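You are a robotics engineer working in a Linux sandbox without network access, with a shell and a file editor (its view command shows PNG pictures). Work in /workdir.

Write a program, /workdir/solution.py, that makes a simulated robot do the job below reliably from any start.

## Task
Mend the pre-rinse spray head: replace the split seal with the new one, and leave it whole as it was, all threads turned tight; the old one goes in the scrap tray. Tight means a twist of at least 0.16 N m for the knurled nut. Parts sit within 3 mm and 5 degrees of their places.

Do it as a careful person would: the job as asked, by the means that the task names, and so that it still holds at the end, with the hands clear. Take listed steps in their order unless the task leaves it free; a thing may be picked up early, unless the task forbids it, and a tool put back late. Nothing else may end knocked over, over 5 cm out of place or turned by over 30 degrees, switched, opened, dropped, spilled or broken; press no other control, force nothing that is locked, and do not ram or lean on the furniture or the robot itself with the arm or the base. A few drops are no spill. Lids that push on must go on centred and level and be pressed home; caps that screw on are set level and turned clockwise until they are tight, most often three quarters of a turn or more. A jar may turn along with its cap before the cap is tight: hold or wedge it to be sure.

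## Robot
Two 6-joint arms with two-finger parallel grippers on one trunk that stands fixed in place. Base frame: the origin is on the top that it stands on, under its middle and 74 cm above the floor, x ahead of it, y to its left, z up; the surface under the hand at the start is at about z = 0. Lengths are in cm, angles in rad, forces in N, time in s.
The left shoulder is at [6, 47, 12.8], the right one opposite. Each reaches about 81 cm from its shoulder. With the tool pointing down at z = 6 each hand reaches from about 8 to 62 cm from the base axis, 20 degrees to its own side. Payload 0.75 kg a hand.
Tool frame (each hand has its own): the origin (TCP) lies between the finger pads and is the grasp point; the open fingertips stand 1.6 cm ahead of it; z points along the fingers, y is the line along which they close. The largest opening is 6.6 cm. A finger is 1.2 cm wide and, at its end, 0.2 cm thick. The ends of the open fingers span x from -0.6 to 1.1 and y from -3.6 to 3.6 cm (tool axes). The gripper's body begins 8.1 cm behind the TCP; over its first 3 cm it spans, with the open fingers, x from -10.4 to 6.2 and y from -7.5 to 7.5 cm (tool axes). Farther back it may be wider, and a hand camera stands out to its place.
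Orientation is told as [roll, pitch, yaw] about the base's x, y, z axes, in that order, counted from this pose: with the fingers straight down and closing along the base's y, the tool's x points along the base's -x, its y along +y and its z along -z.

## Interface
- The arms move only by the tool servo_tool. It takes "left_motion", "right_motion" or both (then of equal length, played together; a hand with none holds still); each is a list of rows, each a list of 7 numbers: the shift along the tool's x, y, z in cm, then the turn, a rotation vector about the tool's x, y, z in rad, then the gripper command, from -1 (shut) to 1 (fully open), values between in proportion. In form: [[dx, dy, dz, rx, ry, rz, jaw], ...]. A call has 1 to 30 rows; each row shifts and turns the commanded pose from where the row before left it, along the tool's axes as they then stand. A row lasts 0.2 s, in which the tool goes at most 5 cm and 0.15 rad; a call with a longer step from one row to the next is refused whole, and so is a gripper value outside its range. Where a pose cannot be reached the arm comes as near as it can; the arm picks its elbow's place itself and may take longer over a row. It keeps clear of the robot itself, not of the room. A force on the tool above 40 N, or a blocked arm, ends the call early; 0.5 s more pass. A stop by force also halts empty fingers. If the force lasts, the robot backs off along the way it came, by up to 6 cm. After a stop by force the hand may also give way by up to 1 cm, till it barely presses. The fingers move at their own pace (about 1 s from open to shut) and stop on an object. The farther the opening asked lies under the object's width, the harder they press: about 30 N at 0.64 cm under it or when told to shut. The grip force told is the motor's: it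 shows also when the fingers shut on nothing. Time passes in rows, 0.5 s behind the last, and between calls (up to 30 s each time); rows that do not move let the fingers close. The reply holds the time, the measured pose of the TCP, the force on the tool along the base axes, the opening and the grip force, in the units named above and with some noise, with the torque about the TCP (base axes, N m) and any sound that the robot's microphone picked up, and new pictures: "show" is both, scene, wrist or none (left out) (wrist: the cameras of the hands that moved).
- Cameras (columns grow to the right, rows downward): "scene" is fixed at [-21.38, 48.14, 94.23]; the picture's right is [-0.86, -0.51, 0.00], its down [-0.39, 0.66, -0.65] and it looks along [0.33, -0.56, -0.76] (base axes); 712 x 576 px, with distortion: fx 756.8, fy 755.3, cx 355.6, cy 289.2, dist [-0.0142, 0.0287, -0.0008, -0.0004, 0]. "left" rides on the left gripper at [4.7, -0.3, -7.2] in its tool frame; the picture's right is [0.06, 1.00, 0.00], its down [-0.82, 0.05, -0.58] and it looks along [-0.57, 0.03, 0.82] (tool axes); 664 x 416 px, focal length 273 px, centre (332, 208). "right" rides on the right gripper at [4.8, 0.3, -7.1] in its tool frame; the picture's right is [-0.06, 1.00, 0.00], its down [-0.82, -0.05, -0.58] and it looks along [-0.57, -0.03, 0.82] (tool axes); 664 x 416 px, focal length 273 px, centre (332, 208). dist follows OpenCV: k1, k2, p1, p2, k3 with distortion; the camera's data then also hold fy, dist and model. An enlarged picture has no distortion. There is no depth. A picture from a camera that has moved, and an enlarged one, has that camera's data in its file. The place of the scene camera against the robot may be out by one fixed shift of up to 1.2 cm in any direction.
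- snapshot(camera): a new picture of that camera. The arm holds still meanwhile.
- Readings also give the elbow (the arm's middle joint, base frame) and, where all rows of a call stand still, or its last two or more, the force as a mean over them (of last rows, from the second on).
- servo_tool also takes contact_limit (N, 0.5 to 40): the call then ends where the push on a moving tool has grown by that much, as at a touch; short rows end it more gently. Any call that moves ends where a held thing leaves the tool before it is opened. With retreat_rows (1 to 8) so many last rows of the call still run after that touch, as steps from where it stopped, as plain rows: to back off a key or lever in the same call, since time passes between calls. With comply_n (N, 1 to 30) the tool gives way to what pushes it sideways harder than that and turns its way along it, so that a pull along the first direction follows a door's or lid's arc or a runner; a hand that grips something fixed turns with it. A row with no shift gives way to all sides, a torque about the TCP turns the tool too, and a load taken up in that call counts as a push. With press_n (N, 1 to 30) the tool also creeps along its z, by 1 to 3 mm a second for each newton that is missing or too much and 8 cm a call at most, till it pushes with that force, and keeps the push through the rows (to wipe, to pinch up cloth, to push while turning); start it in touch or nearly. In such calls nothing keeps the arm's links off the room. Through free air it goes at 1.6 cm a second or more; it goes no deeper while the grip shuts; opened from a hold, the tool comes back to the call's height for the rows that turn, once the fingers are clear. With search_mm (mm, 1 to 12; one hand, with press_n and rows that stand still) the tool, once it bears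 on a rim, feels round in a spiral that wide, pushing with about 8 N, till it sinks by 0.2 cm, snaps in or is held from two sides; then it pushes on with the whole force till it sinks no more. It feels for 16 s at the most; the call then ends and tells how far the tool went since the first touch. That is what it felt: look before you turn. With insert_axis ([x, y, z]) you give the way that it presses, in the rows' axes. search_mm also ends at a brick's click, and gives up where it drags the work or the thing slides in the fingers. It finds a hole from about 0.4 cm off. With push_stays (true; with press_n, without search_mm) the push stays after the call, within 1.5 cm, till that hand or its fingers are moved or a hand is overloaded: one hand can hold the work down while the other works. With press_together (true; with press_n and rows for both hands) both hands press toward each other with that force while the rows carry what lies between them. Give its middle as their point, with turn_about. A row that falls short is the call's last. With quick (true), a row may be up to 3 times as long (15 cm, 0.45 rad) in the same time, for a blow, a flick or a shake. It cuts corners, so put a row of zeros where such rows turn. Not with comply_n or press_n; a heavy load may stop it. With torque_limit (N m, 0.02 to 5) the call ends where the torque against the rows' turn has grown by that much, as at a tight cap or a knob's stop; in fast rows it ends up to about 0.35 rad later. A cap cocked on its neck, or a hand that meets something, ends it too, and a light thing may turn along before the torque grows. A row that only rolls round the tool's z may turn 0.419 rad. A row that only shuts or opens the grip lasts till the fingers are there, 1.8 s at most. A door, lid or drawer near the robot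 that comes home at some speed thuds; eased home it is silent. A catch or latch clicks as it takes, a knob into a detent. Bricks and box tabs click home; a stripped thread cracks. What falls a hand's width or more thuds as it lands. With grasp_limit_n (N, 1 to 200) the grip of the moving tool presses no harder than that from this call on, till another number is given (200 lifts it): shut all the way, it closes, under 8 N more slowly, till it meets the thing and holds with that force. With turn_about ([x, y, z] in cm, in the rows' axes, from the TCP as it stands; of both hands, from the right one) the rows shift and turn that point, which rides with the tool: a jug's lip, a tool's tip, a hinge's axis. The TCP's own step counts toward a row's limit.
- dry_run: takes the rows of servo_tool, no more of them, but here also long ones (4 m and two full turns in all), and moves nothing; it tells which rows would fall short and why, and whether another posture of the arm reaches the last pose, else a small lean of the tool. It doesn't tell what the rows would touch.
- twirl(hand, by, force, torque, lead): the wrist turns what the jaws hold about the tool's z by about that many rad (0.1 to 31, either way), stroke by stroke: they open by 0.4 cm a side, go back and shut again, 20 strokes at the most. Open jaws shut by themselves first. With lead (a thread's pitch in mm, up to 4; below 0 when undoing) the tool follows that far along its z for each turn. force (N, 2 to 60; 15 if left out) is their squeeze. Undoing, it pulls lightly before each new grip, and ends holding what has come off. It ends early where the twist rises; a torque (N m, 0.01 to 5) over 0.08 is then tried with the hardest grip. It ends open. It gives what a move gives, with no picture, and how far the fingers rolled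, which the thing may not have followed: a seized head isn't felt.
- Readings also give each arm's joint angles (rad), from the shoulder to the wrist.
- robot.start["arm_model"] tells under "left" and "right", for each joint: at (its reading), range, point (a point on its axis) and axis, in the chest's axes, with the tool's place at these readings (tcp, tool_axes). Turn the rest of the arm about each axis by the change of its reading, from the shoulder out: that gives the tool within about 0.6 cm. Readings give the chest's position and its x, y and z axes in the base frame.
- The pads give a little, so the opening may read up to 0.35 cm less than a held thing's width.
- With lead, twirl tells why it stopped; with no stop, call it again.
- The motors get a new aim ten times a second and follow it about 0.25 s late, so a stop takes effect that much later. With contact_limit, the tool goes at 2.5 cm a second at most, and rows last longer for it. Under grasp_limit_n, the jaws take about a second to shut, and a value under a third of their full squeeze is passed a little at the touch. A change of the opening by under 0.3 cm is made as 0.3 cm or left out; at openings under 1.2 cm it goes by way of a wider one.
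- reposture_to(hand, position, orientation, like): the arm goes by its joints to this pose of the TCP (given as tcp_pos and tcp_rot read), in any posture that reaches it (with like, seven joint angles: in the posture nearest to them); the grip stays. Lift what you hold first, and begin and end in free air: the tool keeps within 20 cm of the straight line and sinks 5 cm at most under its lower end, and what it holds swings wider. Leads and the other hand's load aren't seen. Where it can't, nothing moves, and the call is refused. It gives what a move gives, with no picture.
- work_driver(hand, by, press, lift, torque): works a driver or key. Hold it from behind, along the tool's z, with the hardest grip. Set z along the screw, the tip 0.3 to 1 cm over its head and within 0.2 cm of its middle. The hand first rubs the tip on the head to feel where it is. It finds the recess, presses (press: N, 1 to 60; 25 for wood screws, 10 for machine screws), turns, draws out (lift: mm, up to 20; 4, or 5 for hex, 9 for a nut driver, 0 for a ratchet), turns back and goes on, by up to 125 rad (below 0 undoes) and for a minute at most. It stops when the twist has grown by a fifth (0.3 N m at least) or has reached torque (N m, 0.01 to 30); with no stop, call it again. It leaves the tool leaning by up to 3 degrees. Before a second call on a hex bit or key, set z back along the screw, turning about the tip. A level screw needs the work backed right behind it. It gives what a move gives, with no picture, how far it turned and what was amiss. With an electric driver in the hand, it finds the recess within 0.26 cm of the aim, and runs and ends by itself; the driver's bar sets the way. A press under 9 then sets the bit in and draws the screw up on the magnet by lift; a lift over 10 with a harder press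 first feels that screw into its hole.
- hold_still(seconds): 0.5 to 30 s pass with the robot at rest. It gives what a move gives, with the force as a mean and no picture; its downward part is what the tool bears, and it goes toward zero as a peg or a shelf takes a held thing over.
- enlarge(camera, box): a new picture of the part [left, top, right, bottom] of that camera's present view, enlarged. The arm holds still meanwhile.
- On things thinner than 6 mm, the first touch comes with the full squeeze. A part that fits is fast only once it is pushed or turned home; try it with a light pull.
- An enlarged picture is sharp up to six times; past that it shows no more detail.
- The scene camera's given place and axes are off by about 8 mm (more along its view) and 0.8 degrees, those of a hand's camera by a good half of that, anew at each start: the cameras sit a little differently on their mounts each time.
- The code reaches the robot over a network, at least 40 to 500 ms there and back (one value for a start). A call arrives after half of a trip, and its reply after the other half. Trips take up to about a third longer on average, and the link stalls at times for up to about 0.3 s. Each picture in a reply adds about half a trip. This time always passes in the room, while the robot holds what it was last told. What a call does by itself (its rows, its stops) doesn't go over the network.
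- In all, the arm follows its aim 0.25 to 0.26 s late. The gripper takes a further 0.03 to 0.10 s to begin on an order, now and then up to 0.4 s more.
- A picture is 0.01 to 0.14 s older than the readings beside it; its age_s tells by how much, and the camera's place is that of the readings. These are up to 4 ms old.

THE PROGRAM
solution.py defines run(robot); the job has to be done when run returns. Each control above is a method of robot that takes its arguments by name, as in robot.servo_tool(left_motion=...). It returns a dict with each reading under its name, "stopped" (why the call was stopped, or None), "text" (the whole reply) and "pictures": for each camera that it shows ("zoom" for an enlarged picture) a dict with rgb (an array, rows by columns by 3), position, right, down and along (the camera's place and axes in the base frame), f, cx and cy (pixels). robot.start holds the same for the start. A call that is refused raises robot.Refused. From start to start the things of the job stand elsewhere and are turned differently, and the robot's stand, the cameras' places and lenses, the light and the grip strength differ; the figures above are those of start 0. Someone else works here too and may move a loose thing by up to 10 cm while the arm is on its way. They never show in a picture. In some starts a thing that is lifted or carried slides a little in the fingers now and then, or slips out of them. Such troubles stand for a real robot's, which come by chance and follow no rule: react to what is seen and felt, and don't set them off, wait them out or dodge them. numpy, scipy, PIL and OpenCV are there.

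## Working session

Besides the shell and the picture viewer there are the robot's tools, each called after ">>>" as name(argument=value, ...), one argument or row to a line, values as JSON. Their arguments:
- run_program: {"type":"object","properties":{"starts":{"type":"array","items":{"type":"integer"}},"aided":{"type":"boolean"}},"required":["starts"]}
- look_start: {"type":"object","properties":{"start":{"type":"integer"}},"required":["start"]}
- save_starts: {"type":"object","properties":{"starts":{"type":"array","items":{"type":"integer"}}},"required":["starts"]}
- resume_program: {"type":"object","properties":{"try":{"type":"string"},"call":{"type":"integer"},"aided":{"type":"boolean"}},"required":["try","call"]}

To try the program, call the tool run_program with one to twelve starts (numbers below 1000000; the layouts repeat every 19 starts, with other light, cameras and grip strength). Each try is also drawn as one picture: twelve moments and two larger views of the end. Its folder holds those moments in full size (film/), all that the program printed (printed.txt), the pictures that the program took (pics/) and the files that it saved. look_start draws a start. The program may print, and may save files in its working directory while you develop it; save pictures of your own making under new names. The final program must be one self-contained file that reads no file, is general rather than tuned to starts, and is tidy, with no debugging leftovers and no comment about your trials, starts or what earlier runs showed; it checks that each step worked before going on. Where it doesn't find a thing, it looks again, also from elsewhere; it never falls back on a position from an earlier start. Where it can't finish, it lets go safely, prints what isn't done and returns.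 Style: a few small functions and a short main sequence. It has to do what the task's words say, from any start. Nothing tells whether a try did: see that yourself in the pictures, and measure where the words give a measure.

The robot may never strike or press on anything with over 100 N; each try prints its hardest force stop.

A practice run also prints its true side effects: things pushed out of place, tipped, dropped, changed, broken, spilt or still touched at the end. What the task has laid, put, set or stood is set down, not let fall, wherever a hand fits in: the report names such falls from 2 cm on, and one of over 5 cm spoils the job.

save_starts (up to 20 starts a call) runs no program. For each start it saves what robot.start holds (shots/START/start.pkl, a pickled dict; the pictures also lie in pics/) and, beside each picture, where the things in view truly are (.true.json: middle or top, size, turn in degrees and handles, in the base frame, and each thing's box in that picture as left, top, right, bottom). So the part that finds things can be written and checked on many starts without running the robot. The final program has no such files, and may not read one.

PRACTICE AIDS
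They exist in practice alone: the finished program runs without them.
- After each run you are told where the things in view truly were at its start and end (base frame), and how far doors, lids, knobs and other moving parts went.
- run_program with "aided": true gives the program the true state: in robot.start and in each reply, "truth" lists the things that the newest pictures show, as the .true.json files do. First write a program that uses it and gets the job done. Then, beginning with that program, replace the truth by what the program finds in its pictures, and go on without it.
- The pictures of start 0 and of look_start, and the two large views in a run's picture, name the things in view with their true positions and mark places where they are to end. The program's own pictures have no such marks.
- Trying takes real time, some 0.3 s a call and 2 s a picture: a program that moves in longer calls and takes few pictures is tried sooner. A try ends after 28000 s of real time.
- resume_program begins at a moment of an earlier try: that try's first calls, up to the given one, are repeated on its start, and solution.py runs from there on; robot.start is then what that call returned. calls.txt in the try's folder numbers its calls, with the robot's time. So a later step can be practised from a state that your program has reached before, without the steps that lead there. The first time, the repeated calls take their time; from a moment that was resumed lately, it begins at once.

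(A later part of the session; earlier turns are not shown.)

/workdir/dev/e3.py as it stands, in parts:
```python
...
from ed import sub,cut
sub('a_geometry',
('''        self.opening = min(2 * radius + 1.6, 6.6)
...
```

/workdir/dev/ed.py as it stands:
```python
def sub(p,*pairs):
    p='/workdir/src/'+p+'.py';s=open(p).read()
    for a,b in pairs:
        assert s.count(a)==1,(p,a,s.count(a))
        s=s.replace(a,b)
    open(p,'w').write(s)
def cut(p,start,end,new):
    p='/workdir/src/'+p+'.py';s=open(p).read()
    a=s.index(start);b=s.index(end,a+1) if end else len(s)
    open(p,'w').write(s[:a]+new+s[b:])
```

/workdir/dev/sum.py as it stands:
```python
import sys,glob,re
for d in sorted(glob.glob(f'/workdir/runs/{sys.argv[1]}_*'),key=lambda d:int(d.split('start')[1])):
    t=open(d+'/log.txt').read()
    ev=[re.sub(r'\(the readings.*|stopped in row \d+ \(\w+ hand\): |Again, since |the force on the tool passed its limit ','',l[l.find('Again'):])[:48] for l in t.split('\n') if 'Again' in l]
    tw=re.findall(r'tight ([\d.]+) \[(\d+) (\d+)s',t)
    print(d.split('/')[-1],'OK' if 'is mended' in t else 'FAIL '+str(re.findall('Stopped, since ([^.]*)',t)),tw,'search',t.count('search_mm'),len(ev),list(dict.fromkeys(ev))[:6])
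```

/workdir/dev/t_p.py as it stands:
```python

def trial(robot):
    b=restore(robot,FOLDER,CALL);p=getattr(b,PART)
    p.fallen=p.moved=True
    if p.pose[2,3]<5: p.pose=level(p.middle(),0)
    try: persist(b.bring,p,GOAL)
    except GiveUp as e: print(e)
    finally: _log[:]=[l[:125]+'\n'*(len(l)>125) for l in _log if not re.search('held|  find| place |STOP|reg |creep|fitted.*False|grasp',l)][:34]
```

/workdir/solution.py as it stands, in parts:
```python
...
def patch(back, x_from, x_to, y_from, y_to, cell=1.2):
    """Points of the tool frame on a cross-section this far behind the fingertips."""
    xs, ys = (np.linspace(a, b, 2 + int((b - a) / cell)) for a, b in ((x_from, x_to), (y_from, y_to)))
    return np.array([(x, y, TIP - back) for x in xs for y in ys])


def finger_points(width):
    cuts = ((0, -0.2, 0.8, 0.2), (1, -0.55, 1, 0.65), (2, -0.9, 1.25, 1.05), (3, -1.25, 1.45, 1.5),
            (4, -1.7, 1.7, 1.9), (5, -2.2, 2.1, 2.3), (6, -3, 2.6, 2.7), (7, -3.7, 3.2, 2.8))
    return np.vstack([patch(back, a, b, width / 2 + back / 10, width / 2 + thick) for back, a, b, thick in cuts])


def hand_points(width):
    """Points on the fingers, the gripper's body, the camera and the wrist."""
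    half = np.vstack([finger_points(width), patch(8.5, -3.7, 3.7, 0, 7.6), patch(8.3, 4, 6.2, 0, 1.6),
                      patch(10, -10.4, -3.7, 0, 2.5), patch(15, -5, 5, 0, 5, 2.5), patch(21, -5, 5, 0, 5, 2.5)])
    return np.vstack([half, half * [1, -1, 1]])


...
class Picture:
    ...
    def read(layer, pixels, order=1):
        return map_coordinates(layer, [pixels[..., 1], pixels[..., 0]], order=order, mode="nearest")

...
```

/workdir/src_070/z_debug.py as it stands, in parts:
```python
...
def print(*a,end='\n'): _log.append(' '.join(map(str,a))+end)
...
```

>>> resume_program(
  try="071_start1015",
  call=218,
  aided=true,
)

```text
start 1015: the program ran to its end; ended at 358 s after 60 calls; force stops 0; side effects: none; picture: runs/072_start1015/film.png
truly, at the start (base frame, cm): new seal middle [29.5, -17.4, 0.5], turned 41.0 degrees; spray face middle [27.5, -8.0, 8.4], turned -90.0 degrees; bumper ring middle [27.5, -8.0, 7.7], turned -90.0 degrees; knurled nut middle [27.5, -8.0, 9.9], turned -90.0 degrees; spray scrap top [35.7, 22.9, 0.4], turned -97.0 degrees; scrap tray middle [35.7, 22.9, 1.3], turned -97.0 degrees; leaflet middle [66.7, 0.0, 13.3], turned -93.0 degrees
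truly, at the end (base frame, cm): new seal middle [29.5, -17.4, 0.5], turned 41.0 degrees; spray face middle [27.5, -8.0, 8.4], turned -90.0 degrees; bumper ring middle [16.4, -16.3, 2.8], turned -130.0 degrees; knurled nut middle [20.0, -21.8, 1.1], turned 152.0 degrees; split seal middle [27.5, -8.0, 7.5], turned -90.0 degrees; spray scrap top [35.7, 22.9, 0.4], turned -97.0 degrees; scrap tray middle [35.7, 22.9, 1.3], turned -97.0 degrees
   sight bumper ring True 0.91 [18.54 -3.89 -0.02] tilt 178.5 -0.0 z 15.8  true [16.8, -3.8, 1.7] tilt 180
   sight bumper ring True 0.96 [18.87 -3.18 -0.07] tilt 177.8 -0.0 z 16.0  true [16.8, -3.8, 1.7] tilt 180
  pick right bumper ring [228 296s]
   sight bumper ring True 0.8 [18.77 -3.38 -0.04] tilt 177.7 -0.0 z 8.7  true [16.8, -3.8, 1.7] tilt 180
   sight bumper ring True 0.86 [18.73 -3.32 -0.  ] tilt 178.3 -0.0 z 5.6  true [16.8, -3.8, 1.7] tilt 180
   shut 2.75 31.9
  lay_down right bumper ring [258 327s]
   sight bumper ring True 1.0 [ 18.01 -16.    -0.02] tilt 89.9 140.0 z 16.3  true [16.4, -16.3, 2.8] tilt 90
```

```bash
cd /workdir && dev/tp 071_start1021 214 ring b.head
```

```text
1330 solution.py
```

>>> resume_program(
  try="071_start1021",
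  call=214,
  aided=true,
)

```text
start 1021: the program ran to its end; ended at 494 s after 159 calls; force stops 0; side effects: none; picture: runs/073_start1021/film.png
truly, at the start (base frame, cm): new seal middle [12.7, -9.2, 0.5], turned 152.0 degrees; spray face middle [22.5, 2.0, 8.4], turned -90.0 degrees; bumper ring middle [22.5, 2.0, 7.7], turned -90.0 degrees; knurled nut middle [22.5, 2.0, 9.9], turned -90.0 degrees; spray scrap top [19.7, 31.0, 0.4], turned -116.0 degrees; scrap tray middle [19.7, 31.0, 1.3], turned -116.0 degrees; leaflet middle [56.7, 3.6, 13.3], turned -87.0 degrees
truly, at the end (base frame, cm): new seal middle [12.7, -9.2, 0.5], turned 152.0 degrees; spray face middle [22.5, 2.0, 8.4], turned -90.0 degrees; bumper ring middle [22.5, 2.0, 7.8], turned 114.0 degrees; knurled nut middle [22.4, 15.6, 1.1], turned 146.0 degrees; spray scrap top [19.7, 31.0, 0.4], turned -116.0 degrees; scrap tray middle [19.7, 31.0, 1.3], turned -116.0 degrees; leaflet middle [56.7, 3.6, 13.3], turned -87.0 degrees; tap spares box middle [61.5, -44.0, 5.0], turned -95.0 degrees
   sight bumper ring True 0.97 [18.95 19.58 -0.07] tilt 178.0 -0.0 z 15.9  true [19.2, 18.3, 1.7] tilt 180
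  pick left bumper ring [218 299s]
   sight bumper ring True 0.81 [18.85 19.54 -0.03] tilt 178.7 0.0 z 8.5  true [19.2, 18.3, 1.7] tilt 180
   sight bumper ring True 1.0 [18.92 19.56 -0.02] tilt 178.9 -0.0 z 5.6  true [19.2, 18.3, 1.7] tilt 180
   shut 2.78 30.8
  lay_down left bumper ring [241 326s]
   sight bumper ring True 1.0 [28.86 16.65 -0.05] tilt 89.8 -180.0 z 16.2  true [29.1, 15.4, 2.8] tilt 90
  pick left bumper ring [260 356s]
   sight bumper ring True 1.0 [28.74 16.65 -0.03] tilt 89.0 -180.0 z 10.8  true [29.1, 15.4, 2.8] tilt 90
   sight bumper ring True 1.0 [28.83 16.63 -0.  ] tilt 89.5 -180.0 z 7.8  true [29.1, 15.4, 2.8] tilt 90
   shut 2.77 29.9
  lay_down left bumper ring [289 389s]
   sight bumper ring True 1.0 [29.9  15.36 -0.03] tilt 0.4 0.0 z 16.0  true [30.2, 14.1, 1.7] tilt 0
  pick left bumper ring [308 419s]
   sight bumper ring True 1.0 [29.88 15.33 -0.  ] tilt 0.6 0.0 z 8.4  true [30.2, 14.1, 1.7] tilt 0
   sight bumper ring True 1.0 [29.86 15.3   0.03] tilt 0.4 -0.0 z 5.6  true [30.2, 14.1, 1.7] tilt 0
   shut 2.83 30.5
  fit_on left bumper ring [328 444s]
   press 8 {'search_mm': 3} [22.44  3.11  9.22] [2.0, -6.7, 4.4] None
   fitted bumper ring True 0.97 [-0.03 -0.03  0.09 -0.05 -0.35 -0.  ]
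```

```bash
cd /workdir && sed -i 's/\]\[:34\]/][:20]/' dev/t_p.py && dev/tp 071_start1012 387 new b.head
```

```text
1330 solution.py
```

>>> resume_program(
  try="071_start1012",
  call=387,
  aided=true,
)

```text
start 1012: the program ran to its end; ended at 699 s after 124 calls; force stops 1, the hardest at 40 N; side effects: none; picture: runs/074_start1012/film.png
truly, at the start (base frame, cm): new seal middle [11.9, -28.9, 0.5], turned 62.0 degrees; spray face middle [12.5, -8.0, 8.4], turned -90.0 degrees; bumper ring middle [12.5, -8.0, 7.7], turned -90.0 degrees; knurled nut middle [12.5, -8.0, 9.9], turned -90.0 degrees; spray scrap top [15.2, 8.3, 0.4], turned -104.0 degrees; tap spares box middle [51.5, -54.0, 5.0], turned -95.0 degrees
truly, at the end (base frame, cm): new seal middle [12.5, -8.0, 7.5], turned 66.0 degrees; spray face middle [23.2, 0.6, 0.5], turned -91.0 degrees; bumper ring middle [19.2, -29.2, 1.7], turned -90.0 degrees; knurled nut middle [19.5, -20.3, 1.1], turned 123.0 degrees; split seal middle [15.2, 8.4, 0.9], turned -73.0 degrees; spray scrap top [15.2, 8.3, 0.4], turned -104.0 degrees; scrap tray middle [15.2, 8.3, 1.3], turned -104.0 degrees; leaflet middle [47.4, -4.0, 13.3], turned -106.0 degrees
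   sight new seal True 1.0 [ 12.4  -28.86  -0.01] tilt 87.9 131.0 z 15.7  true [13.3, -29.6, 1.7] tilt 90
  pick right new seal [392 535s]
   sight new seal True 0.93 [ 12.65 -28.49  -0.02] tilt 91.1 131.0 z 8.8  true [13.3, -29.6, 1.7] tilt 90
   sight new seal True 0.98 [ 12.55 -28.55  -0.05] tilt 90.1 131.0 z 5.8  true [13.3, -29.6, 1.7] tilt 90
   shut 1.7 31.0
  lay_down right new seal [416 563s]
Again, since stopped in row 4 (right hand): the force on the tool passed its limit at 40 N (the readings are from after the s
  lay_down right new seal [423 581s]
   sight new seal True 1.0 [ 22.89 -13.04  -0.38] tilt 0.1 0.0 z 15.8  true [24.3, -14.5, 0.5] tilt 180
  pick right new seal [449 627s]
   sight new seal True 1.0 [ 22.76 -13.15  -0.23] tilt 0.1 0.0 z 5.5  true [24.3, -14.5, 0.5] tilt 180
   sight new seal True 1.0 [ 22.75 -13.17  -0.18] tilt 0.2 0.0 z 2.7  true [24.3, -14.5, 0.5] tilt 180
   shut 1.74 32.1
  fit_on right new seal [470 656s]
   fitted new seal True 1.0 [ 0.01  0.01 -0.14 -0.11  0.12  0.  ]
```

```bash
cd /workdir && dev/tp 071_start1022 150 nut None
```

```text
1330 solution.py
```

>>> resume_program(
  try="071_start1022",
  call=150,
  aided=true,
)

```text
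start 1022: the program ran to its end; ended at 621 s after 220 calls; force stops 0; side effects: none; picture: runs/075_start1022/film.png
truly, at the start (base frame, cm): new seal middle [12.0, -19.2, 0.5], turned -101.0 degrees; spray face middle [17.5, -8.0, 8.4], turned -90.0 degrees; bumper ring middle [17.5, -8.0, 7.7], turned -90.0 degrees; knurled nut middle [17.5, -8.0, 9.9], turned -90.0 degrees; spray scrap top [24.5, 8.8, 0.4], turned -62.0 degrees; scrap tray middle [24.5, 8.8, 1.3], turned -62.0 degrees; leaflet middle [52.5, -15.8, 13.3], turned -105.0 degrees
truly, at the end (base frame, cm): new seal middle [12.0, -19.2, 0.5], turned -101.0 degrees; spray face middle [17.5, -8.0, 8.4], turned -90.0 degrees; bumper ring middle [17.5, -8.0, 7.7], turned -90.0 degrees; knurled nut middle [36.8, -35.5, 1.3], turned -144.0 degrees; spray scrap top [24.5, 8.8, 0.4], turned -62.0 degrees; scrap tray middle [24.5, 8.8, 1.3], turned -62.0 degrees; leaflet middle [53.3, -15.7, 13.3], turned -103.0 degrees
   sight knurled nut False 0.3 [17.42 -6.85  0.  ] tilt 0.0 -0.0 z 15.9  true [37.4, -34.6, 1.3] tilt 90
Again, since the knurled nut wasn't where it was last seen.
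   sight knurled nut True 0.87 [ 38.   -33.4   -0.02] tilt 89.1 -66.0 z 16.1  true [37.4, -34.6, 1.3] tilt 90
  pick right knurled nut [172 272s]
   sight knurled nut True 0.71 [ 37.93 -33.4   -0.1 ] tilt 89.1 -64.0 z 7.5  true [37.4, -34.6, 1.3] tilt 90
   sight knurled nut True 0.8 [ 38.   -33.42  -0.12] tilt 89.6 -64.0 z 4.6  true [37.4, -34.6, 1.3] tilt 90
Again, since the fingers shut to 2.7 cm, not on the knurled nut.
   sight knurled nut True 0.9 [ 37.58 -33.73  -0.02] tilt 87.5 -58.0 z 16.0  true [37.1, -34.9, 1.3] tilt 90
  pick right knurled nut [194 300s]
   sight knurled nut False 0.54 [ 37.58 -33.73  -0.02] tilt 87.5 -58.0 z 7.7  true [37.1, -34.9, 1.3] tilt 90
Again, since the knurled nut is no longer under the hand.
   sight knurled nut True 0.91 [ 38.02 -33.93  -0.1 ] tilt 91.8 -57.0 z 16.1  true [37.1, -34.9, 1.3] tilt 90
  pick right knurled nut [203 315s]
   sight knurled nut True 0.81 [ 37.64 -33.63  -0.09] tilt 88.4 -58.0 z 7.5  true [37.1, -34.9, 1.3] tilt 90
   sight knurled nut True 0.88 [ 37.75 -33.67  -0.12] tilt 89.8 -58.0 z 4.8  true [37.1, -34.9, 1.3] tilt 90
Again, since the fingers shut to 2.8 cm, not on the knurled nut.
   sight knurled nut True 0.86 [ 37.73 -34.62  -0.34] tilt 0.4 0.0 z 16.1  true [36.8, -35.5, 1.3] tilt 90
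  pick right knurled nut [235 353s]
   sight knurled nut False 0.51 [ 37.73 -34.62  -0.34] tilt 0.4 0.0 z 6.8  true [36.8, -35.5, 1.3] tilt 90
Again, since the knurled nut is no longer under the hand.
```

```bash
cd /workdir && sed -i "s/re.search('held|  find| place |STOP|reg |creep|fitted.\*False|grasp',l)/re.search('held|  find|reg |fitted.*False',l)/" dev/t_p.py; cat runs/075_start1022/calls.txt | tail -3; ls runs/075_start1022/pics | sed -n '1,200p' | grep png | tr '\n' ' ' | cut -c1-900; ls runs/074_start1012/pics | grep png | tr '\n' ' '; sed -n '414,426p' runs/074_start1012/calls.txt
```

```text
368 618.8 s servo_tool
369 619.7 s servo_tool
370 620.6 s servo_tool
184_right.png 186_right.png 189_right.png 191_right.png 195_right.png 198_right.png 200_right.png 203_right.png 206_right.png 210_right.png 213_right.png 230_right.png 234_right.png 240_right.png 244_right.png 246_right.png 274_right.png 278_right.png 282_right.png 288_right.png 292_right.png 296_right.png 301_right.png 305_right.png 309_right.png 314_right.png 317_right.png 320_right.png 323_right.png 327_right.png 330_right.png 332_right.png 340_left.png 342_left.png 346_left.png 350_left.png 353_left.png 356_left.png 359_left.png 364_left.png 370_right.png 377_left.png 379_left.png 383_right.png 388_left.png 394_right.png 397_right.png 402_left.png 408_right.png 414_left.png 419_right.png 
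439_right.png 445_right.png 449_right.png 469_right.png 477_right.png 499_right.png 505_right.png 507_right.png 524_right.png 527_right.png 538_right.png 561_right.png 563_right.png 414 559.5 s servo_tool
415 560.8 s servo_tool
416 562.7 s servo_tool
417 570.5 s servo_tool
418 573.6 s servo_tool
419 574.8 s servo_tool
420 575.7 s servo_tool
421 577.8 s servo_tool
422 579.7 s servo_tool
423 581.4 s hold_still
424 588.7 s servo_tool
425 592.0 s servo_tool
426 595.3 s servo_tool
```

```bash
cd /workdir && python3 - <<'E'
import cv2,numpy as np
ims=[cv2.resize(cv2.imread(f'runs/{r}/pics/{n}_right.png'),None,fx=.7,fy=.7,interpolation=cv2.INTER_AREA) for r,n in [('075_start1022',206),('075_start1022',210),('075_start1022',213),('075_start1022',244),('074_start1012',449),('074_start1012',469)]]
cv2.imwrite('dev/t.png',np.vstack([np.hstack(ims[:2]),np.hstack(ims[2:4]),np.hstack(ims[4:])]))
E
sed -i 's/\]\[:20\]/][:24]/' dev/t_p.py; sed -i 's/l\[:125\]/l[:175]/;s/len(l)>125/len(l)>175/' dev/t_p.py;  dev/tp 071_start1012 387 new b.head; sed -i "s/  find|reg /  find|sight|reg /" solution.py
```

```text
1330 solution.py
```

View /workdir/dev/t.png

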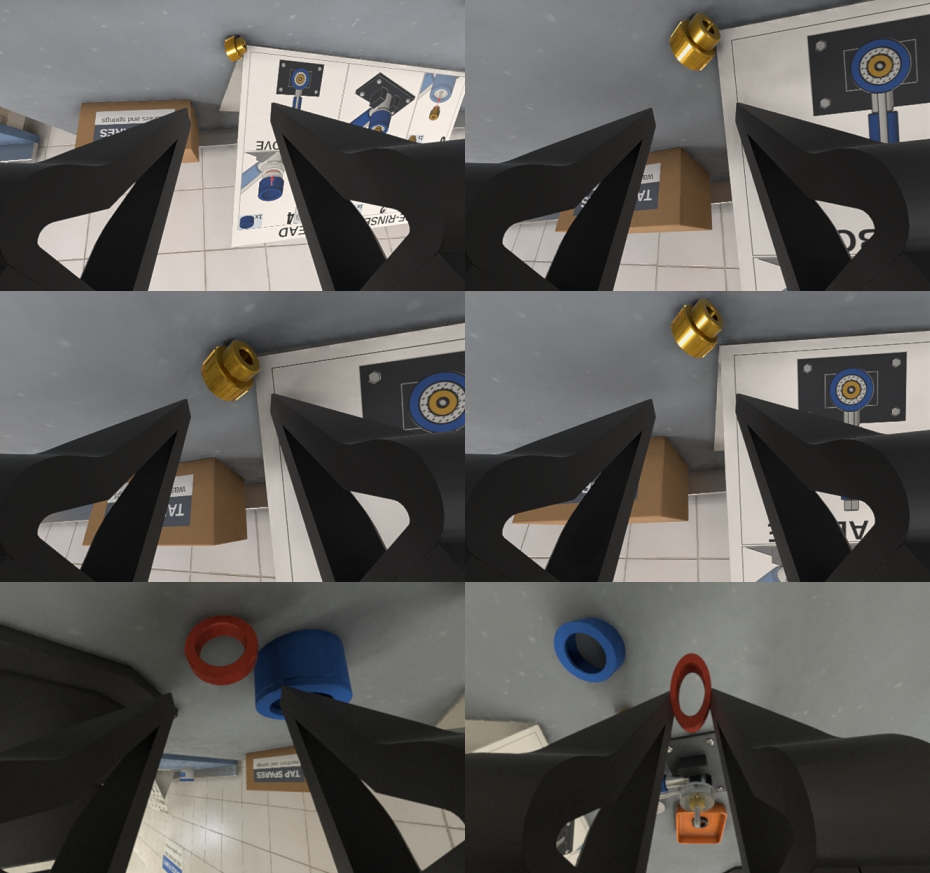

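>>> resume_program(
  try="071_start1012",
  call=387,
  aided=true,
)

```text
start 1012: the program ran to its end; ended at 685 s after 110 calls; force stops 1, the hardest at 61 N; side effects: none; picture: runs/076_start1012/film.png
truly, at the start (base frame, cm): new seal middle [11.9, -28.9, 0.5], turned 62.0 degrees; spray face middle [12.5, -8.0, 8.4], turned -90.0 degrees; bumper ring middle [12.5, -8.0, 7.7], turned -90.0 degrees; knurled nut middle [12.5, -8.0, 9.9], turned -90.0 degrees; spray scrap top [15.2, 8.3, 0.4], turned -104.0 degrees; tap spares box middle [51.5, -54.0, 5.0], turned -95.0 degrees
truly, at the end (base frame, cm): new seal middle [12.6, -8.0, 7.5], turned 67.0 degrees; spray face middle [23.2, 0.6, 0.5], turned -91.0 degrees; bumper ring middle [19.2, -29.2, 1.7], turned -90.0 degrees; knurled nut middle [19.5, -20.3, 1.1], turned 123.0 degrees; split seal middle [15.2, 8.4, 0.9], turned -73.0 degrees; spray scrap top [15.2, 8.3, 0.4], turned -104.0 degrees; scrap tray middle [15.2, 8.3, 1.3], turned -104.0 degrees; leaflet middle [47.4, -4.0, 13.3], turned -106.0 degrees
   grasp [-0.26  0.    0.  ]
  pick right new seal [392 535s]
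   grasp [-0.86 -0.68  0.  ]
   creep False [0.06 0.01 0.01] F [-1.3, -7.8, 1.9]
   shut 1.74 31.0
  lay_down right new seal [415 562s]
   place [  7.7 -26.5   0. ] 1.4
   STOP
     [418 574s] right 2 rows [ 0.01 -0.08  0.01 -0.11 -0.09 -0.01] jaw -1.00 -> [7.63, -28.04, 16.1] F [-0.2, 7.8, 2.9] w 1.74 
     [419 575s] right 1 rows [0. 0. 0. 
Again, since stopped in row 1 (right hand): the force on the tool passed its limit at 61 N (the readings are from after the stop); the commanded pose is now the measured one.
  lay_down right new seal [423 582s]
   place [ 22.7 -13.    0. ] -1.4
   creep True [0.06 0.08 0.06] F [-0.3, 5.3, 2.9]
   grasp [ 1.47 -0.17  0.  ]
  pick right new seal [448 626s]
   grasp [-1.31  0.    0.  ]
   creep False [-0.11 -0.13  0.04] F [-5.8, -7.5, 1.3]
   shut 1.74 30.7
  fit_on right new seal [461 647s]
   creep False [-0.05 -0.06 -0.08] F [-2.4, -9.5, -1.2]
   creep True [0.02 0.05 0.07] F [-2.8, -8.3, 0.3]
   fitted new seal True 1.0 [ 0.04  0.03 -0.14 -0.13  0.17  0.  ]
```

```bash
cd /workdir && python3 - <<'E'
s=open('dev/t_p.py').read()
s=s.replace("l[:175]+'\\n'*(len(l)>175)","l[:175]+'\\n'*(len(l)>175) if 'STOP' not in l else l")
open('dev/t_p.py','w').write(s)
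E
dev/tp 071_start1012 387 new None; sed -i "s/  find|reg /  find|sight|reg /" solution.py
```

```text
1330 solution.py
```

>>> resume_program(
  try="071_start1012",
  call=387,
  aided=true,
)

```text
start 1012: the program ran to its end; ended at 619 s after 55 calls; force stops 1, the hardest at 40 N; side effects: none; picture: runs/077_start1012/film.png
truly, at the start (base frame, cm): new seal middle [11.9, -28.9, 0.5], turned 62.0 degrees; spray face middle [12.5, -8.0, 8.4], turned -90.0 degrees; bumper ring middle [12.5, -8.0, 7.7], turned -90.0 degrees; knurled nut middle [12.5, -8.0, 9.9], turned -90.0 degrees; spray scrap top [15.2, 8.3, 0.4], turned -104.0 degrees; tap spares box middle [51.5, -54.0, 5.0], turned -95.0 degrees
truly, at the end (base frame, cm): new seal middle [24.5, -14.6, 0.5], turned -10.0 degrees; spray face middle [23.2, 0.6, 0.5], turned -91.0 degrees; bumper ring middle [19.2, -29.2, 1.7], turned -90.0 degrees; knurled nut middle [19.5, -20.3, 1.1], turned 123.0 degrees; split seal middle [15.2, 8.4, 0.9], turned -73.0 degrees; spray scrap top [15.2, 8.3, 0.4], turned -104.0 degrees; leaflet middle [47.4, -4.0, 13.3], turned -106.0 degrees; scrap tray middle [15.2, 8.3, 1.3], turned -104.0 degrees
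   grasp [-0.26  0.    0.  ]
  pick right new seal [392 535s]
   grasp [-0.86 -0.68  0.  ]
   creep False [ 0.    0.07 -0.03] F [-0.9, -7.8, 1.7]
   shut 1.7 31.1
  lay_down right new seal [412 560s]
   place [  7.7 -26.5   0. ] 1.4
   STOP
     [414 571s] right 12 rows [ 2.02  2.79  0.12 -0.01 -0.03 -1.34] jaw -1.00 -> [7.64, -28.17, 16.12] F [2.2, 5.8, 1.5] w 1.7 
     [415 573s] right 2 rows [-0.08 -0.09  0.   -0.11 -0.1  -0.  ] jaw -1.00 -> [7.62, -27.98, 16.19] F [1.0, 7.9, 3.1] w 1.7 
     [416 574s] right 1 rows [0. 0. 0. 0. 0. 0.] jaw -1.00 -> [7.67, -27.97, 16.15] F [0.8, 8.1, 3.3] w 1.7 
     [417 576s] right 6 rows [-1.74  0.12 -0.31  0.03  0.67  0.1 ] jaw -1.00 -> [7.96, -26.45, 15.95] F [-2.0, -8.4, -2.8] w 1.7 
     [418 578s] right 4 rows [-7.39 -1.22  8.18 -0.03  0.02 -0.07] jaw -1.00 -> [8.3, -25.92, 6.25] F [-1.9, -5.6, -0.5] w 1.7 stopped in row 4 (right hand): the force on the tool passed its limit 
Again, since stopped in row 4 (right hand): the force on the tool passed its limit at 40 N (the readings are from after the stop); the commanded pose is now the measured one.
  lay_down right new seal [419 579s]
   place [ 22.7 -13.    0. ] -1.4
   creep True [0.09 0.05 0.09] F [-6.8, -4.4, 1.5]
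   grasp [-1.4  0.   0. ]
```

```bash
cd /workdir && ls runs/077_start1012/film runs/077_start1012/ | tr '\n' ' '; python3 - <<'E'
import cv2,glob,numpy as np
fs=sorted(glob.glob('runs/077_start1012/film/*.png'));print(len(fs),cv2.imread(fs[0]).shape)
E
```

```text
runs/077_start1012/: calls.txt film film.png finds.pkl pics printed.txt solution.py  runs/077_start1012/film: 00_526s.png 01_526s.png 02_555s.png 03_555s.png 04_555s.png 05_587s.png 06_587s.png 07_619s.png 08_619s.png 09_619s.png 10_619s.png 11_619s.png 12 (400, 640, 3)
```

```bash
cd /workdir && python3 - <<'E'
import cv2,glob,numpy as np
a=[cv2.imread(f'runs/077_start1012/film/{n}.png') for n in('03_555s','05_587s')]
b=cv2.imread('start0/pics/000_scene.png');b=cv2.resize(b,(640,518))
c=cv2.imread(sorted(glob.glob('runs/077_start1012/pics/*_right.png'))[4]);c=cv2.copyMakeBorder(c[:,12:652],0,102,0,0,0)
cv2.imwrite('dev/t.png',np.vstack([np.hstack(a),np.hstack([b,c])]))
E
```

```text
(no output)
```

View /workdir/dev/t.png

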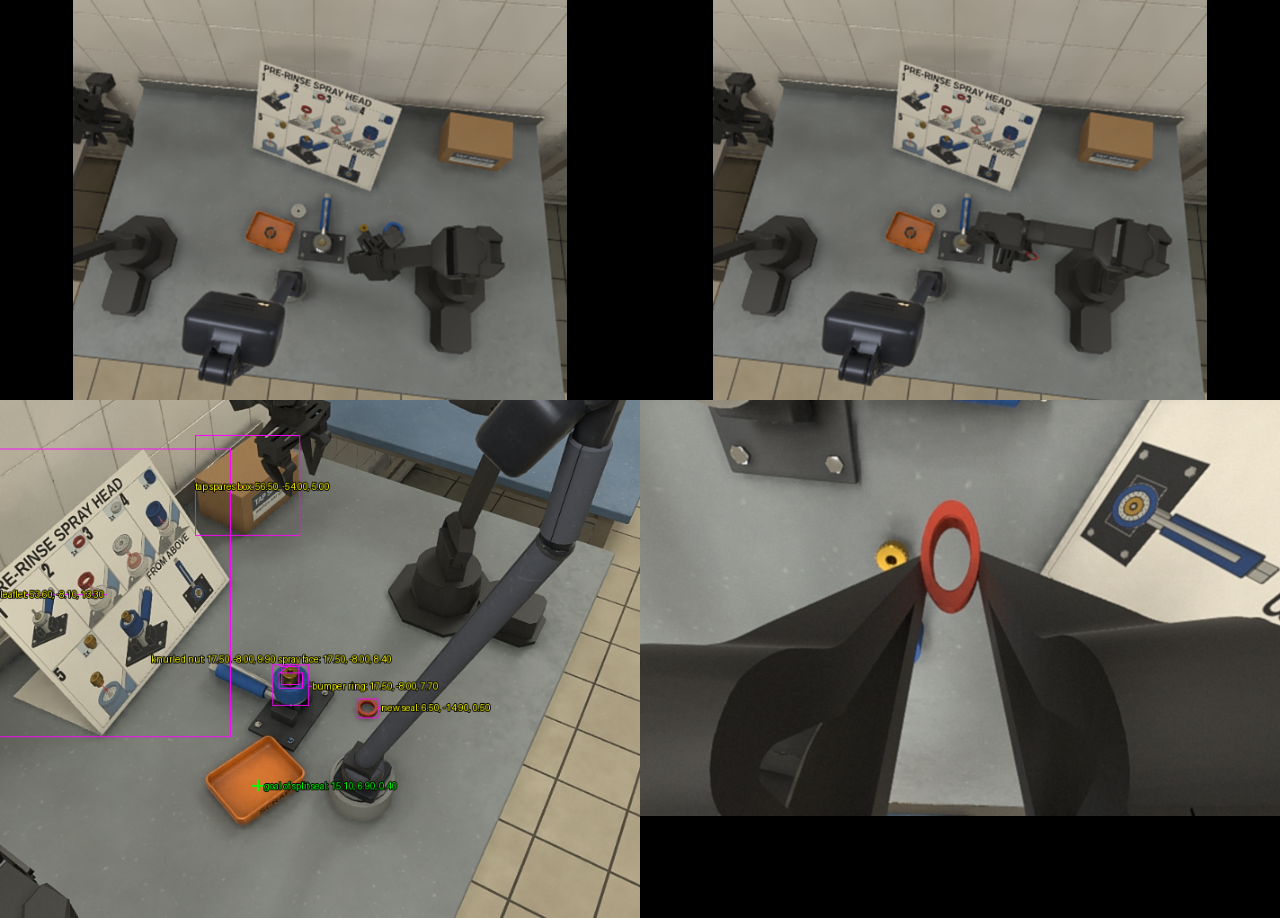

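```bash
cd /workdir && python3 - <<'E'
import sys;sys.path.insert(0,'/workdir/dev')
from ed import *
sub('a_geometry',
('''    half = np.vstack([finger_points(width), patch(8.5, -3.7, 3.7, 0, 7.6), patch(8.3, 4, 6.2, 0, 1.6),
                      patch(10, -10.4, -3.7, 0, 2.5), patch(15, -5, 5, 0, 5, 2.5), patch(21, -5, 5, 0, 5, 2.5)])
''','''    half = np.vstack([finger_points(width), patch(8.5, -3.7, 3.7, 0, 7.6), patch(8.3, 4, 6.2, 0, 1.6)]
                     + [patch(back, -10.4, -3.7, 0, 2.5) for back in (10, 13, 16)]
                     + [patch(back, -5, 5, 0, 5, 2.5) for back in (12, 15, 18, 21)])
'''))
E
dev/tp 071_start1012 387 new b.head; sed -i "s/  find|reg /  find|sight|creep|reg /" solution.py
```

```text
1331 solution.py
```

>>> resume_program(
  try="071_start1012",
  call=387,
  aided=true,
)

```text
start 1012: the program ran to its end; ended at 662 s after 106 calls; force stops 0; side effects: none; picture: runs/078_start1012/film.png
truly, at the start (base frame, cm): new seal middle [11.9, -28.9, 0.5], turned 62.0 degrees; spray face middle [12.5, -8.0, 8.4], turned -90.0 degrees; bumper ring middle [12.5, -8.0, 7.7], turned -90.0 degrees; knurled nut middle [12.5, -8.0, 9.9], turned -90.0 degrees; spray scrap top [15.2, 8.3, 0.4], turned -104.0 degrees; tap spares box middle [51.5, -54.0, 5.0], turned -95.0 degrees
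truly, at the end (base frame, cm): 
   grasp [-0.26  0.    0.  ]
  pick right new seal [392 535s]
   grasp [-0.86 -0.68  0.  ]
   shut 1.7 30.7
  lay_down right new seal [415 563s]
   place [  9.2 -20.5   0. ] 0
   grasp [-0.27 -0.17  0.  ]
  pick right new seal [439 603s]
   shut 1.7 30.7
  fit_on right new seal [456 624s]
   fitted new seal True 0.98 [ 0.01 -0.   -0.12  0.42  0.27  0.  ]
```

```bash
cd /workdir && dev/mk && cp -r src src_078
```

```text
1323 solution.py
```

>>> run_program(
  starts=[160,161,162,163,164,165,166,167,168,169,170,171],
)

```text
start 160: the program ran to its end; ended at 1012 s after 813 calls; force stops 0; side effects: none; picture: runs/079_start160/film.png
truly, at the start (base frame, cm): new seal middle [29.5, -17.4, 0.5], turned 41.0 degrees; spray face middle [27.5, -8.0, 8.4], turned -90.0 degrees; bumper ring middle [27.5, -8.0, 7.7], turned -90.0 degrees; knurled nut middle [27.5, -8.0, 9.9], turned -90.0 degrees; spray scrap top [35.7, 22.9, 0.4], turned -97.0 degrees; scrap tray middle [35.7, 22.9, 1.3], turned -97.0 degrees; leaflet middle [66.7, 0.0, 13.3], turned -93.0 degrees
truly, at the end (base frame, cm): spray face middle [27.5, -8.1, 8.4], turned -42.0 degrees; bumper ring middle [27.5, -8.0, 7.7], turned -104.0 degrees; knurled nut middle [27.5, -8.0, 9.9], turned 68.0 degrees; split seal middle [35.7, 23.0, 0.9], turned -77.0 degrees; spray scrap top [35.7, 22.9, 0.4], turned -97.0 degrees; scrap tray middle [35.7, 22.9, 1.3], turned -97.0 degrees
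Again, since the knurled nut slipped out of the fingers.
Again, since the spray face wasn't where it was last seen.
Again, since the new seal is no longer under the hand.
The spray head is mended.

start 161: the program ran to its end; ended at 933 s after 797 calls; force stops 0; side effects: none; picture: runs/079_start161/film.png
truly, at the start (base frame, cm): new seal middle [30.3, -14.0, 0.5], turned 179.0 degrees; spray face middle [27.5, -3.0, 8.4], turned -90.0 degrees; bumper ring middle [27.5, -3.0, 7.7], turned -90.0 degrees; knurled nut middle [27.5, -3.0, 9.9], turned -90.0 degrees; spray scrap top [18.2, 11.6, 0.4], turned -53.0 degrees; scrap tray middle [18.2, 11.6, 1.3], turned -53.0 degrees; leaflet middle [58.4, 5.7, 13.3], turned -102.0 degrees
truly, at the end (base frame, cm): spray face middle [27.6, -3.0, 8.4], turned -91.0 degrees; bumper ring middle [27.5, -3.0, 7.7], turned -89.0 degrees; knurled nut middle [27.5, -3.0, 9.9], turned 93.0 degrees; split seal middle [18.0, 11.7, 0.9], turned -89.0 degrees; spray scrap top [18.2, 11.6, 0.4], turned -53.0 degrees
The spray head is mended.

start 162: the program ran to its end; ended at 944 s after 769 calls; force stops 0; side effects: none; picture: runs/079_start162/film.png
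truly, at the start (base frame, cm): new seal middle [15.8, -15.7, 0.5], turned -110.0 degrees; spray face middle [22.5, -13.0, 8.4], turned -90.0 degrees; bumper ring middle [22.5, -13.0, 7.7], turned -90.0 degrees; knurled nut middle [22.5, -13.0, 9.9], turned -90.0 degrees; spray scrap top [16.1, 6.0, 0.4], turned -91.0 degrees; leaflet middle [48.2, -1.4, 13.3], turned -72.0 degrees; tap spares box middle [61.5, -59.0, 5.0], turned -95.0 degrees
truly, at the end (base frame, cm): spray face middle [22.5, -13.0, 8.4], turned -79.0 degrees; bumper ring middle [22.5, -13.0, 7.7], turned -87.0 degrees; knurled nut middle [22.5, -13.0, 9.9], turned 96.0 degrees; split seal middle [16.0, 5.8, 0.9], turned -75.0 degrees; spray scrap top [16.1, 6.0, 0.4], turned -91.0 degrees; tap spares box middle [61.5, -59.0, 5.0], turned -95.0 degrees
The spray head is mended.

start 163: the program ran to its end; ended at 1056 s after 753 calls; force stops 0; side effects: none; picture: runs/079_start163/film.png
truly, at the start (base frame, cm): new seal middle [23.6, -19.6, 0.5], turned -61.0 degrees; spray face middle [12.5, -3.0, 8.4], turned -90.0 degrees; bumper ring middle [12.5, -3.0, 7.7], turned -90.0 degrees; knurled nut middle [12.5, -3.0, 9.9], turned -90.0 degrees; spray scrap top [7.9, 26.0, 0.4], turned -105.0 degrees; leaflet middle [51.1, -8.9, 13.3], turned -93.0 degrees; scrap tray middle [7.9, 26.0, 1.3], turned -105.0 degrees; tap spares box middle [51.5, -49.0, 5.0], turned -95.0 degrees
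truly, at the end (base frame, cm): spray face middle [12.6, -3.1, 8.4], turned -97.0 degrees; bumper ring middle [12.5, -3.0, 7.7], turned -90.0 degrees; knurled nut middle [12.5, -3.0, 9.9], turned 97.0 degrees; split seal middle [7.9, 26.0, 0.9], turned -77.0 degrees; spray scrap top [7.9, 26.0, 0.4], turned -105.0 degrees; tap spares box middle [51.5, -49.0, 5.0], turned -95.0 degrees; scrap tray middle [7.9, 26.0, 1.3], turned -105.0 degrees
The spray head is mended.

start 164: the program ran to its end; ended at 1434 s after 839 calls; force stops 0; side effects: none; picture: runs/079_start164/film.png
truly, at the start (base frame, cm): new seal middle [20.1, -10.7, 0.5], turned -40.0 degrees; spray face middle [27.5, -13.0, 8.4], turned -90.0 degrees; bumper ring middle [27.5, -13.0, 7.7], turned -90.0 degrees; knurled nut middle [27.5, -13.0, 9.9], turned -90.0 degrees; spray scrap top [24.1, 15.1, 0.4], turned -77.0 degrees; scrap tray middle [24.1, 15.1, 1.3], turned -77.0 degrees; leaflet middle [60.9, -7.3, 13.3], turned -96.0 degrees
truly, at the end (base frame, cm): spray face middle [27.5, -13.0, 8.4], turned -90.0 degrees; bumper ring middle [27.5, -13.0, 7.7], turned -103.0 degrees; knurled nut middle [27.5, -13.0, 9.9], turned 98.0 degrees; split seal middle [24.0, 15.1, 0.9], turned -74.0 degrees; spray scrap top [24.1, 15.1, 0.4], turned -77.0 degrees; scrap tray middle [24.1, 15.1, 1.3], turned -77.0 degrees
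The spray head is mended.

start 165: the program ran to its end; ended at 880 s after 691 calls; force stops 0; side effects: none; picture: runs/079_start165/film.png
truly, at the start (base frame, cm): new seal middle [13.5, -11.2, 0.5], turned -158.0 degrees; spray face middle [32.5, -8.0, 8.4], turned -90.0 degrees; bumper ring middle [32.5, -8.0, 7.7], turned -90.0 degrees; knurled nut middle [32.5, -8.0, 9.9], turned -90.0 degrees; spray scrap top [22.9, 5.4, 0.4], turned -120.0 degrees; scrap tray middle [22.9, 5.4, 1.3], turned -120.0 degrees; leaflet middle [59.5, -14.4, 13.3], turned -107.0 degrees
truly, at the end (base frame, cm): spray face middle [32.5, -8.0, 8.4], turned -90.0 degrees; bumper ring middle [32.5, -8.0, 7.7], turned -95.0 degrees; knurled nut middle [32.5, -8.0, 9.9], turned 45.0 degrees; split seal middle [22.8, 5.3, 0.9], turned -83.0 degrees; spray scrap top [22.9, 5.4, 0.4], turned -120.0 degrees
The spray head is mended.

start 166: the program ran to its end; ended at 794 s after 693 calls; force stops 0; side effects: none; picture: runs/079_start166/film.png
truly, at the start (base frame, cm): new seal middle [12.6, -9.2, 0.5], turned 152.0 degrees; spray face middle [22.5, 2.0, 8.4], turned -90.0 degrees; bumper ring middle [22.5, 2.0, 7.7], turned -90.0 degrees; knurled nut middle [22.5, 2.0, 9.9], turned -90.0 degrees; spray scrap top [19.7, 31.0, 0.4], turned -116.0 degrees; leaflet middle [56.7, 3.6, 13.3], turned -87.0 degrees; scrap tray middle [19.7, 31.0, 1.3], turned -116.0 degrees
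truly, at the end (base frame, cm): spray face middle [22.5, 2.1, 8.4], turned -87.0 degrees; bumper ring middle [22.5, 2.0, 7.7], turned -91.0 degrees; knurled nut middle [22.5, 2.0, 9.9], turned 42.0 degrees; split seal middle [19.6, 31.0, 0.9], turned -91.0 degrees; spray scrap top [19.7, 31.0, 0.4], turned -116.0 degrees; scrap tray middle [19.7, 31.0, 1.3], turned -116.0 degrees; tap spares box middle [61.5, -44.0, 5.0], turned -95.0 degrees
The spray head is mended.

start 167: the program ran to its end; ended at 974 s after 769 calls; force stops 0; side effects: none; picture: runs/079_start167/film.png
truly, at the start (base frame, cm): new seal middle [12.0, -19.2, 0.5], turned -101.0 degrees; spray face middle [17.5, -8.0, 8.4], turned -90.0 degrees; bumper ring middle [17.5, -8.0, 7.7], turned -90.0 degrees; knurled nut middle [17.5, -8.0, 9.9], turned -90.0 degrees; spray scrap top [24.5, 8.8, 0.4], turned -62.0 degrees; scrap tray middle [24.5, 8.8, 1.3], turned -62.0 degrees; leaflet middle [52.5, -15.8, 13.3], turned -105.0 degrees
truly, at the end (base frame, cm): spray face middle [17.5, -8.0, 8.4], turned -108.0 degrees; bumper ring middle [17.5, -8.0, 7.7], turned -89.0 degrees; knurled nut middle [17.5, -8.0, 9.9], turned 4.0 degrees; split seal middle [24.3, 8.7, 0.9], turned -103.0 degrees; spray scrap top [24.5, 8.8, 0.4], turned -62.0 degrees; tap spares box middle [56.5, -54.0, 5.0], turned -95.0 degrees; leaflet middle [52.5, -15.8, 13.3], turned -105.0 degrees
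The spray head is mended.

start 168: the program ran to its end; ended at 943 s after 708 calls; force stops 0; side effects: none; picture: runs/079_start168/film.png
truly, at the start (base frame, cm): new seal middle [33.6, 8.1, 0.5], turned 70.0 degrees; spray face middle [22.5, 2.0, 8.4], turned -90.0 degrees; bumper ring middle [22.5, 2.0, 7.7], turned -90.0 degrees; knurled nut middle [22.5, 2.0, 9.9], turned -90.0 degrees; spray scrap top [10.4, 15.5, 0.4], turned -88.0 degrees; scrap tray middle [10.4, 15.5, 1.3], turned -88.0 degrees; leaflet middle [59.7, 12.5, 13.3], turned -97.0 degrees
truly, at the end (base frame, cm): spray face middle [22.5, 2.1, 8.4], turned -108.0 degrees; bumper ring middle [22.5, 2.0, 7.7], turned -91.0 degrees; knurled nut middle [22.5, 2.0, 9.9], turned 104.0 degrees; split seal middle [10.3, 15.5, 0.9], turned -85.0 degrees; spray scrap top [10.4, 15.5, 0.4], turned -88.0 degrees; tap spares box middle [61.5, -44.0, 5.0], turned -95.0 degrees
The spray head is mended.

start 169: the program ran to its end; ended at 890 s after 721 calls; force stops 0; side effects: none; picture: runs/079_start169/film.png
truly, at the start (base frame, cm): new seal middle [7.6, -13.5, 0.5], turned 163.0 degrees; spray face middle [12.5, 7.0, 8.4], turned -90.0 degrees; bumper ring middle [12.5, 7.0, 7.7], turned -90.0 degrees; knurled nut middle [12.5, 7.0, 9.9], turned -90.0 degrees; spray scrap top [11.9, 25.7, 0.4], turned -106.0 degrees; leaflet middle [44.4, 13.4, 13.3], turned -104.0 degrees; scrap tray middle [11.9, 25.7, 1.3], turned -106.0 degrees; tap spares box middle [51.5, -39.0, 5.0], turned -95.0 degrees
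truly, at the end (base frame, cm): spray face middle [12.6, 7.0, 8.4], turned -94.0 degrees; bumper ring middle [12.5, 7.0, 7.7], turned -85.0 degrees; knurled nut middle [12.5, 7.0, 9.9], turned 102.0 degrees; split seal middle [11.9, 25.7, 0.9], turned -103.0 degrees; spray scrap top [11.9, 25.7, 0.4], turned -106.0 degrees; tap spares box middle [51.5, -39.0, 5.0], turned -95.0 degrees; scrap tray middle [11.9, 25.7, 1.3], turned -106.0 degrees; leaflet middle [44.4, 13.4, 13.3], turned -104.0 degrees
Again, since the spray face slipped out of the fingers.
The spray head is mended.

start 170: the program ran to its end; ended at 1297 s after 942 calls; force stops 0; side effects: none; picture: runs/079_start170/film.png
truly, at the start (base frame, cm): new seal middle [16.0, -20.8, 0.5], turned 78.0 degrees; spray face middle [22.5, -13.0, 8.4], turned -90.0 degrees; bumper ring middle [22.5, -13.0, 7.7], turned -90.0 degrees; knurled nut middle [22.5, -13.0, 9.9], turned -90.0 degrees; spray scrap top [20.6, 10.9, 0.4], turned -56.0 degrees
truly, at the end (base frame, cm): spray face middle [22.4, -13.1, 8.4], turned -95.0 degrees; bumper ring middle [22.5, -13.0, 7.7], turned -18.0 degrees; knurled nut middle [22.5, -13.0, 9.9], turned -127.0 degrees; split seal middle [20.4, 10.9, 0.9], turned -104.0 degrees; spray scrap top [20.6, 10.9, 0.4], turned -56.0 degrees; tap spares box middle [61.5, -59.0, 5.0], turned -95.0 degrees; scrap tray middle [20.6, 10.9, 1.3], turned -56.0 degrees
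Again, since the bumper ring slipped out of the fingers.
Again, since the bumper ring is no longer under the hand.
Again, since the split seal slipped out of the fingers.
Again, since the spray face slipped out of the fingers.
Again, since the knurled nut slipped out of the fingers.
The spray head is mended.

start 171: the program ran to its end; ended at 974 s after 765 calls; force stops 0; side effects: none; picture: runs/079_start171/film.png
truly, at the start (base frame, cm): new seal middle [6.5, -14.9, 0.5], turned -117.0 degrees; spray face middle [17.5, -8.0, 8.4], turned -90.0 degrees; bumper ring middle [17.5, -8.0, 7.7], turned -90.0 degrees; knurled nut middle [17.5, -8.0, 9.9], turned -90.0 degrees; spray scrap top [15.1, 6.8, 0.4], turned -110.0 degrees; leaflet middle [53.6, -8.1, 13.3], turned -86.0 degrees; tap spares box middle [56.5, -54.0, 5.0], turned -95.0 degrees
truly, at the end (base frame, cm): spray face middle [17.5, -8.1, 8.4], turned -151.0 degrees; bumper ring middle [17.5, -8.0, 7.7], turned -90.0 degrees; knurled nut middle [17.5, -8.0, 9.9], turned 57.0 degrees; split seal middle [15.1, 6.8, 0.9], turned -83.0 degrees; spray scrap top [15.1, 6.8, 0.4], turned -110.0 degrees; tap spares box middle [56.5, -54.0, 5.0], turned -95.0 degrees
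Again, since the spray face is no longer under the hand.
The spray head is mended.
```

```bash
cd /workdir && python3 dev/sum.py 079 | cut -c1-220
```

```text
079_start160 OK [('0.39', '789', '977')] search 2 3 ['the knurled nut slipped out of the fingers.', "the spray face wasn't where it was last seen.", 'the new seal is no longer under the hand.']
079_start161 OK [('0.37', '773', '896')] search 2 0 []
079_start162 OK [('0.37', '747', '910')] search 2 0 []
079_start163 OK [('0.38', '730', '1014')] search 1 0 []
079_start164 OK [('0.32', '816', '1388')] search 1 0 []
079_start165 OK [('0.36', '667', '840')] search 1 0 []
079_start166 OK [('0.3', '676', '771')] search 0 0 []
079_start167 OK [('0.3', '745', '936')] search 1 0 []
079_start168 OK [('0.33', '692', '918')] search 3 0 []
079_start169 OK [('0.34', '705', '868')] search 2 1 ['the spray face slipped out of the fingers.']
079_start170 OK [('0.34', '920', '1260')] search 1 5 ['the bumper ring slipped out of the fingers.', 'the bumper ring is no longer under the hand.', 'the split seal slipped out of the fingers.', 'the spray face slipped o
079_start171 OK [('0.4', '742', '935')] search 1 1 ['the spray face is no longer under the hand.']
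```

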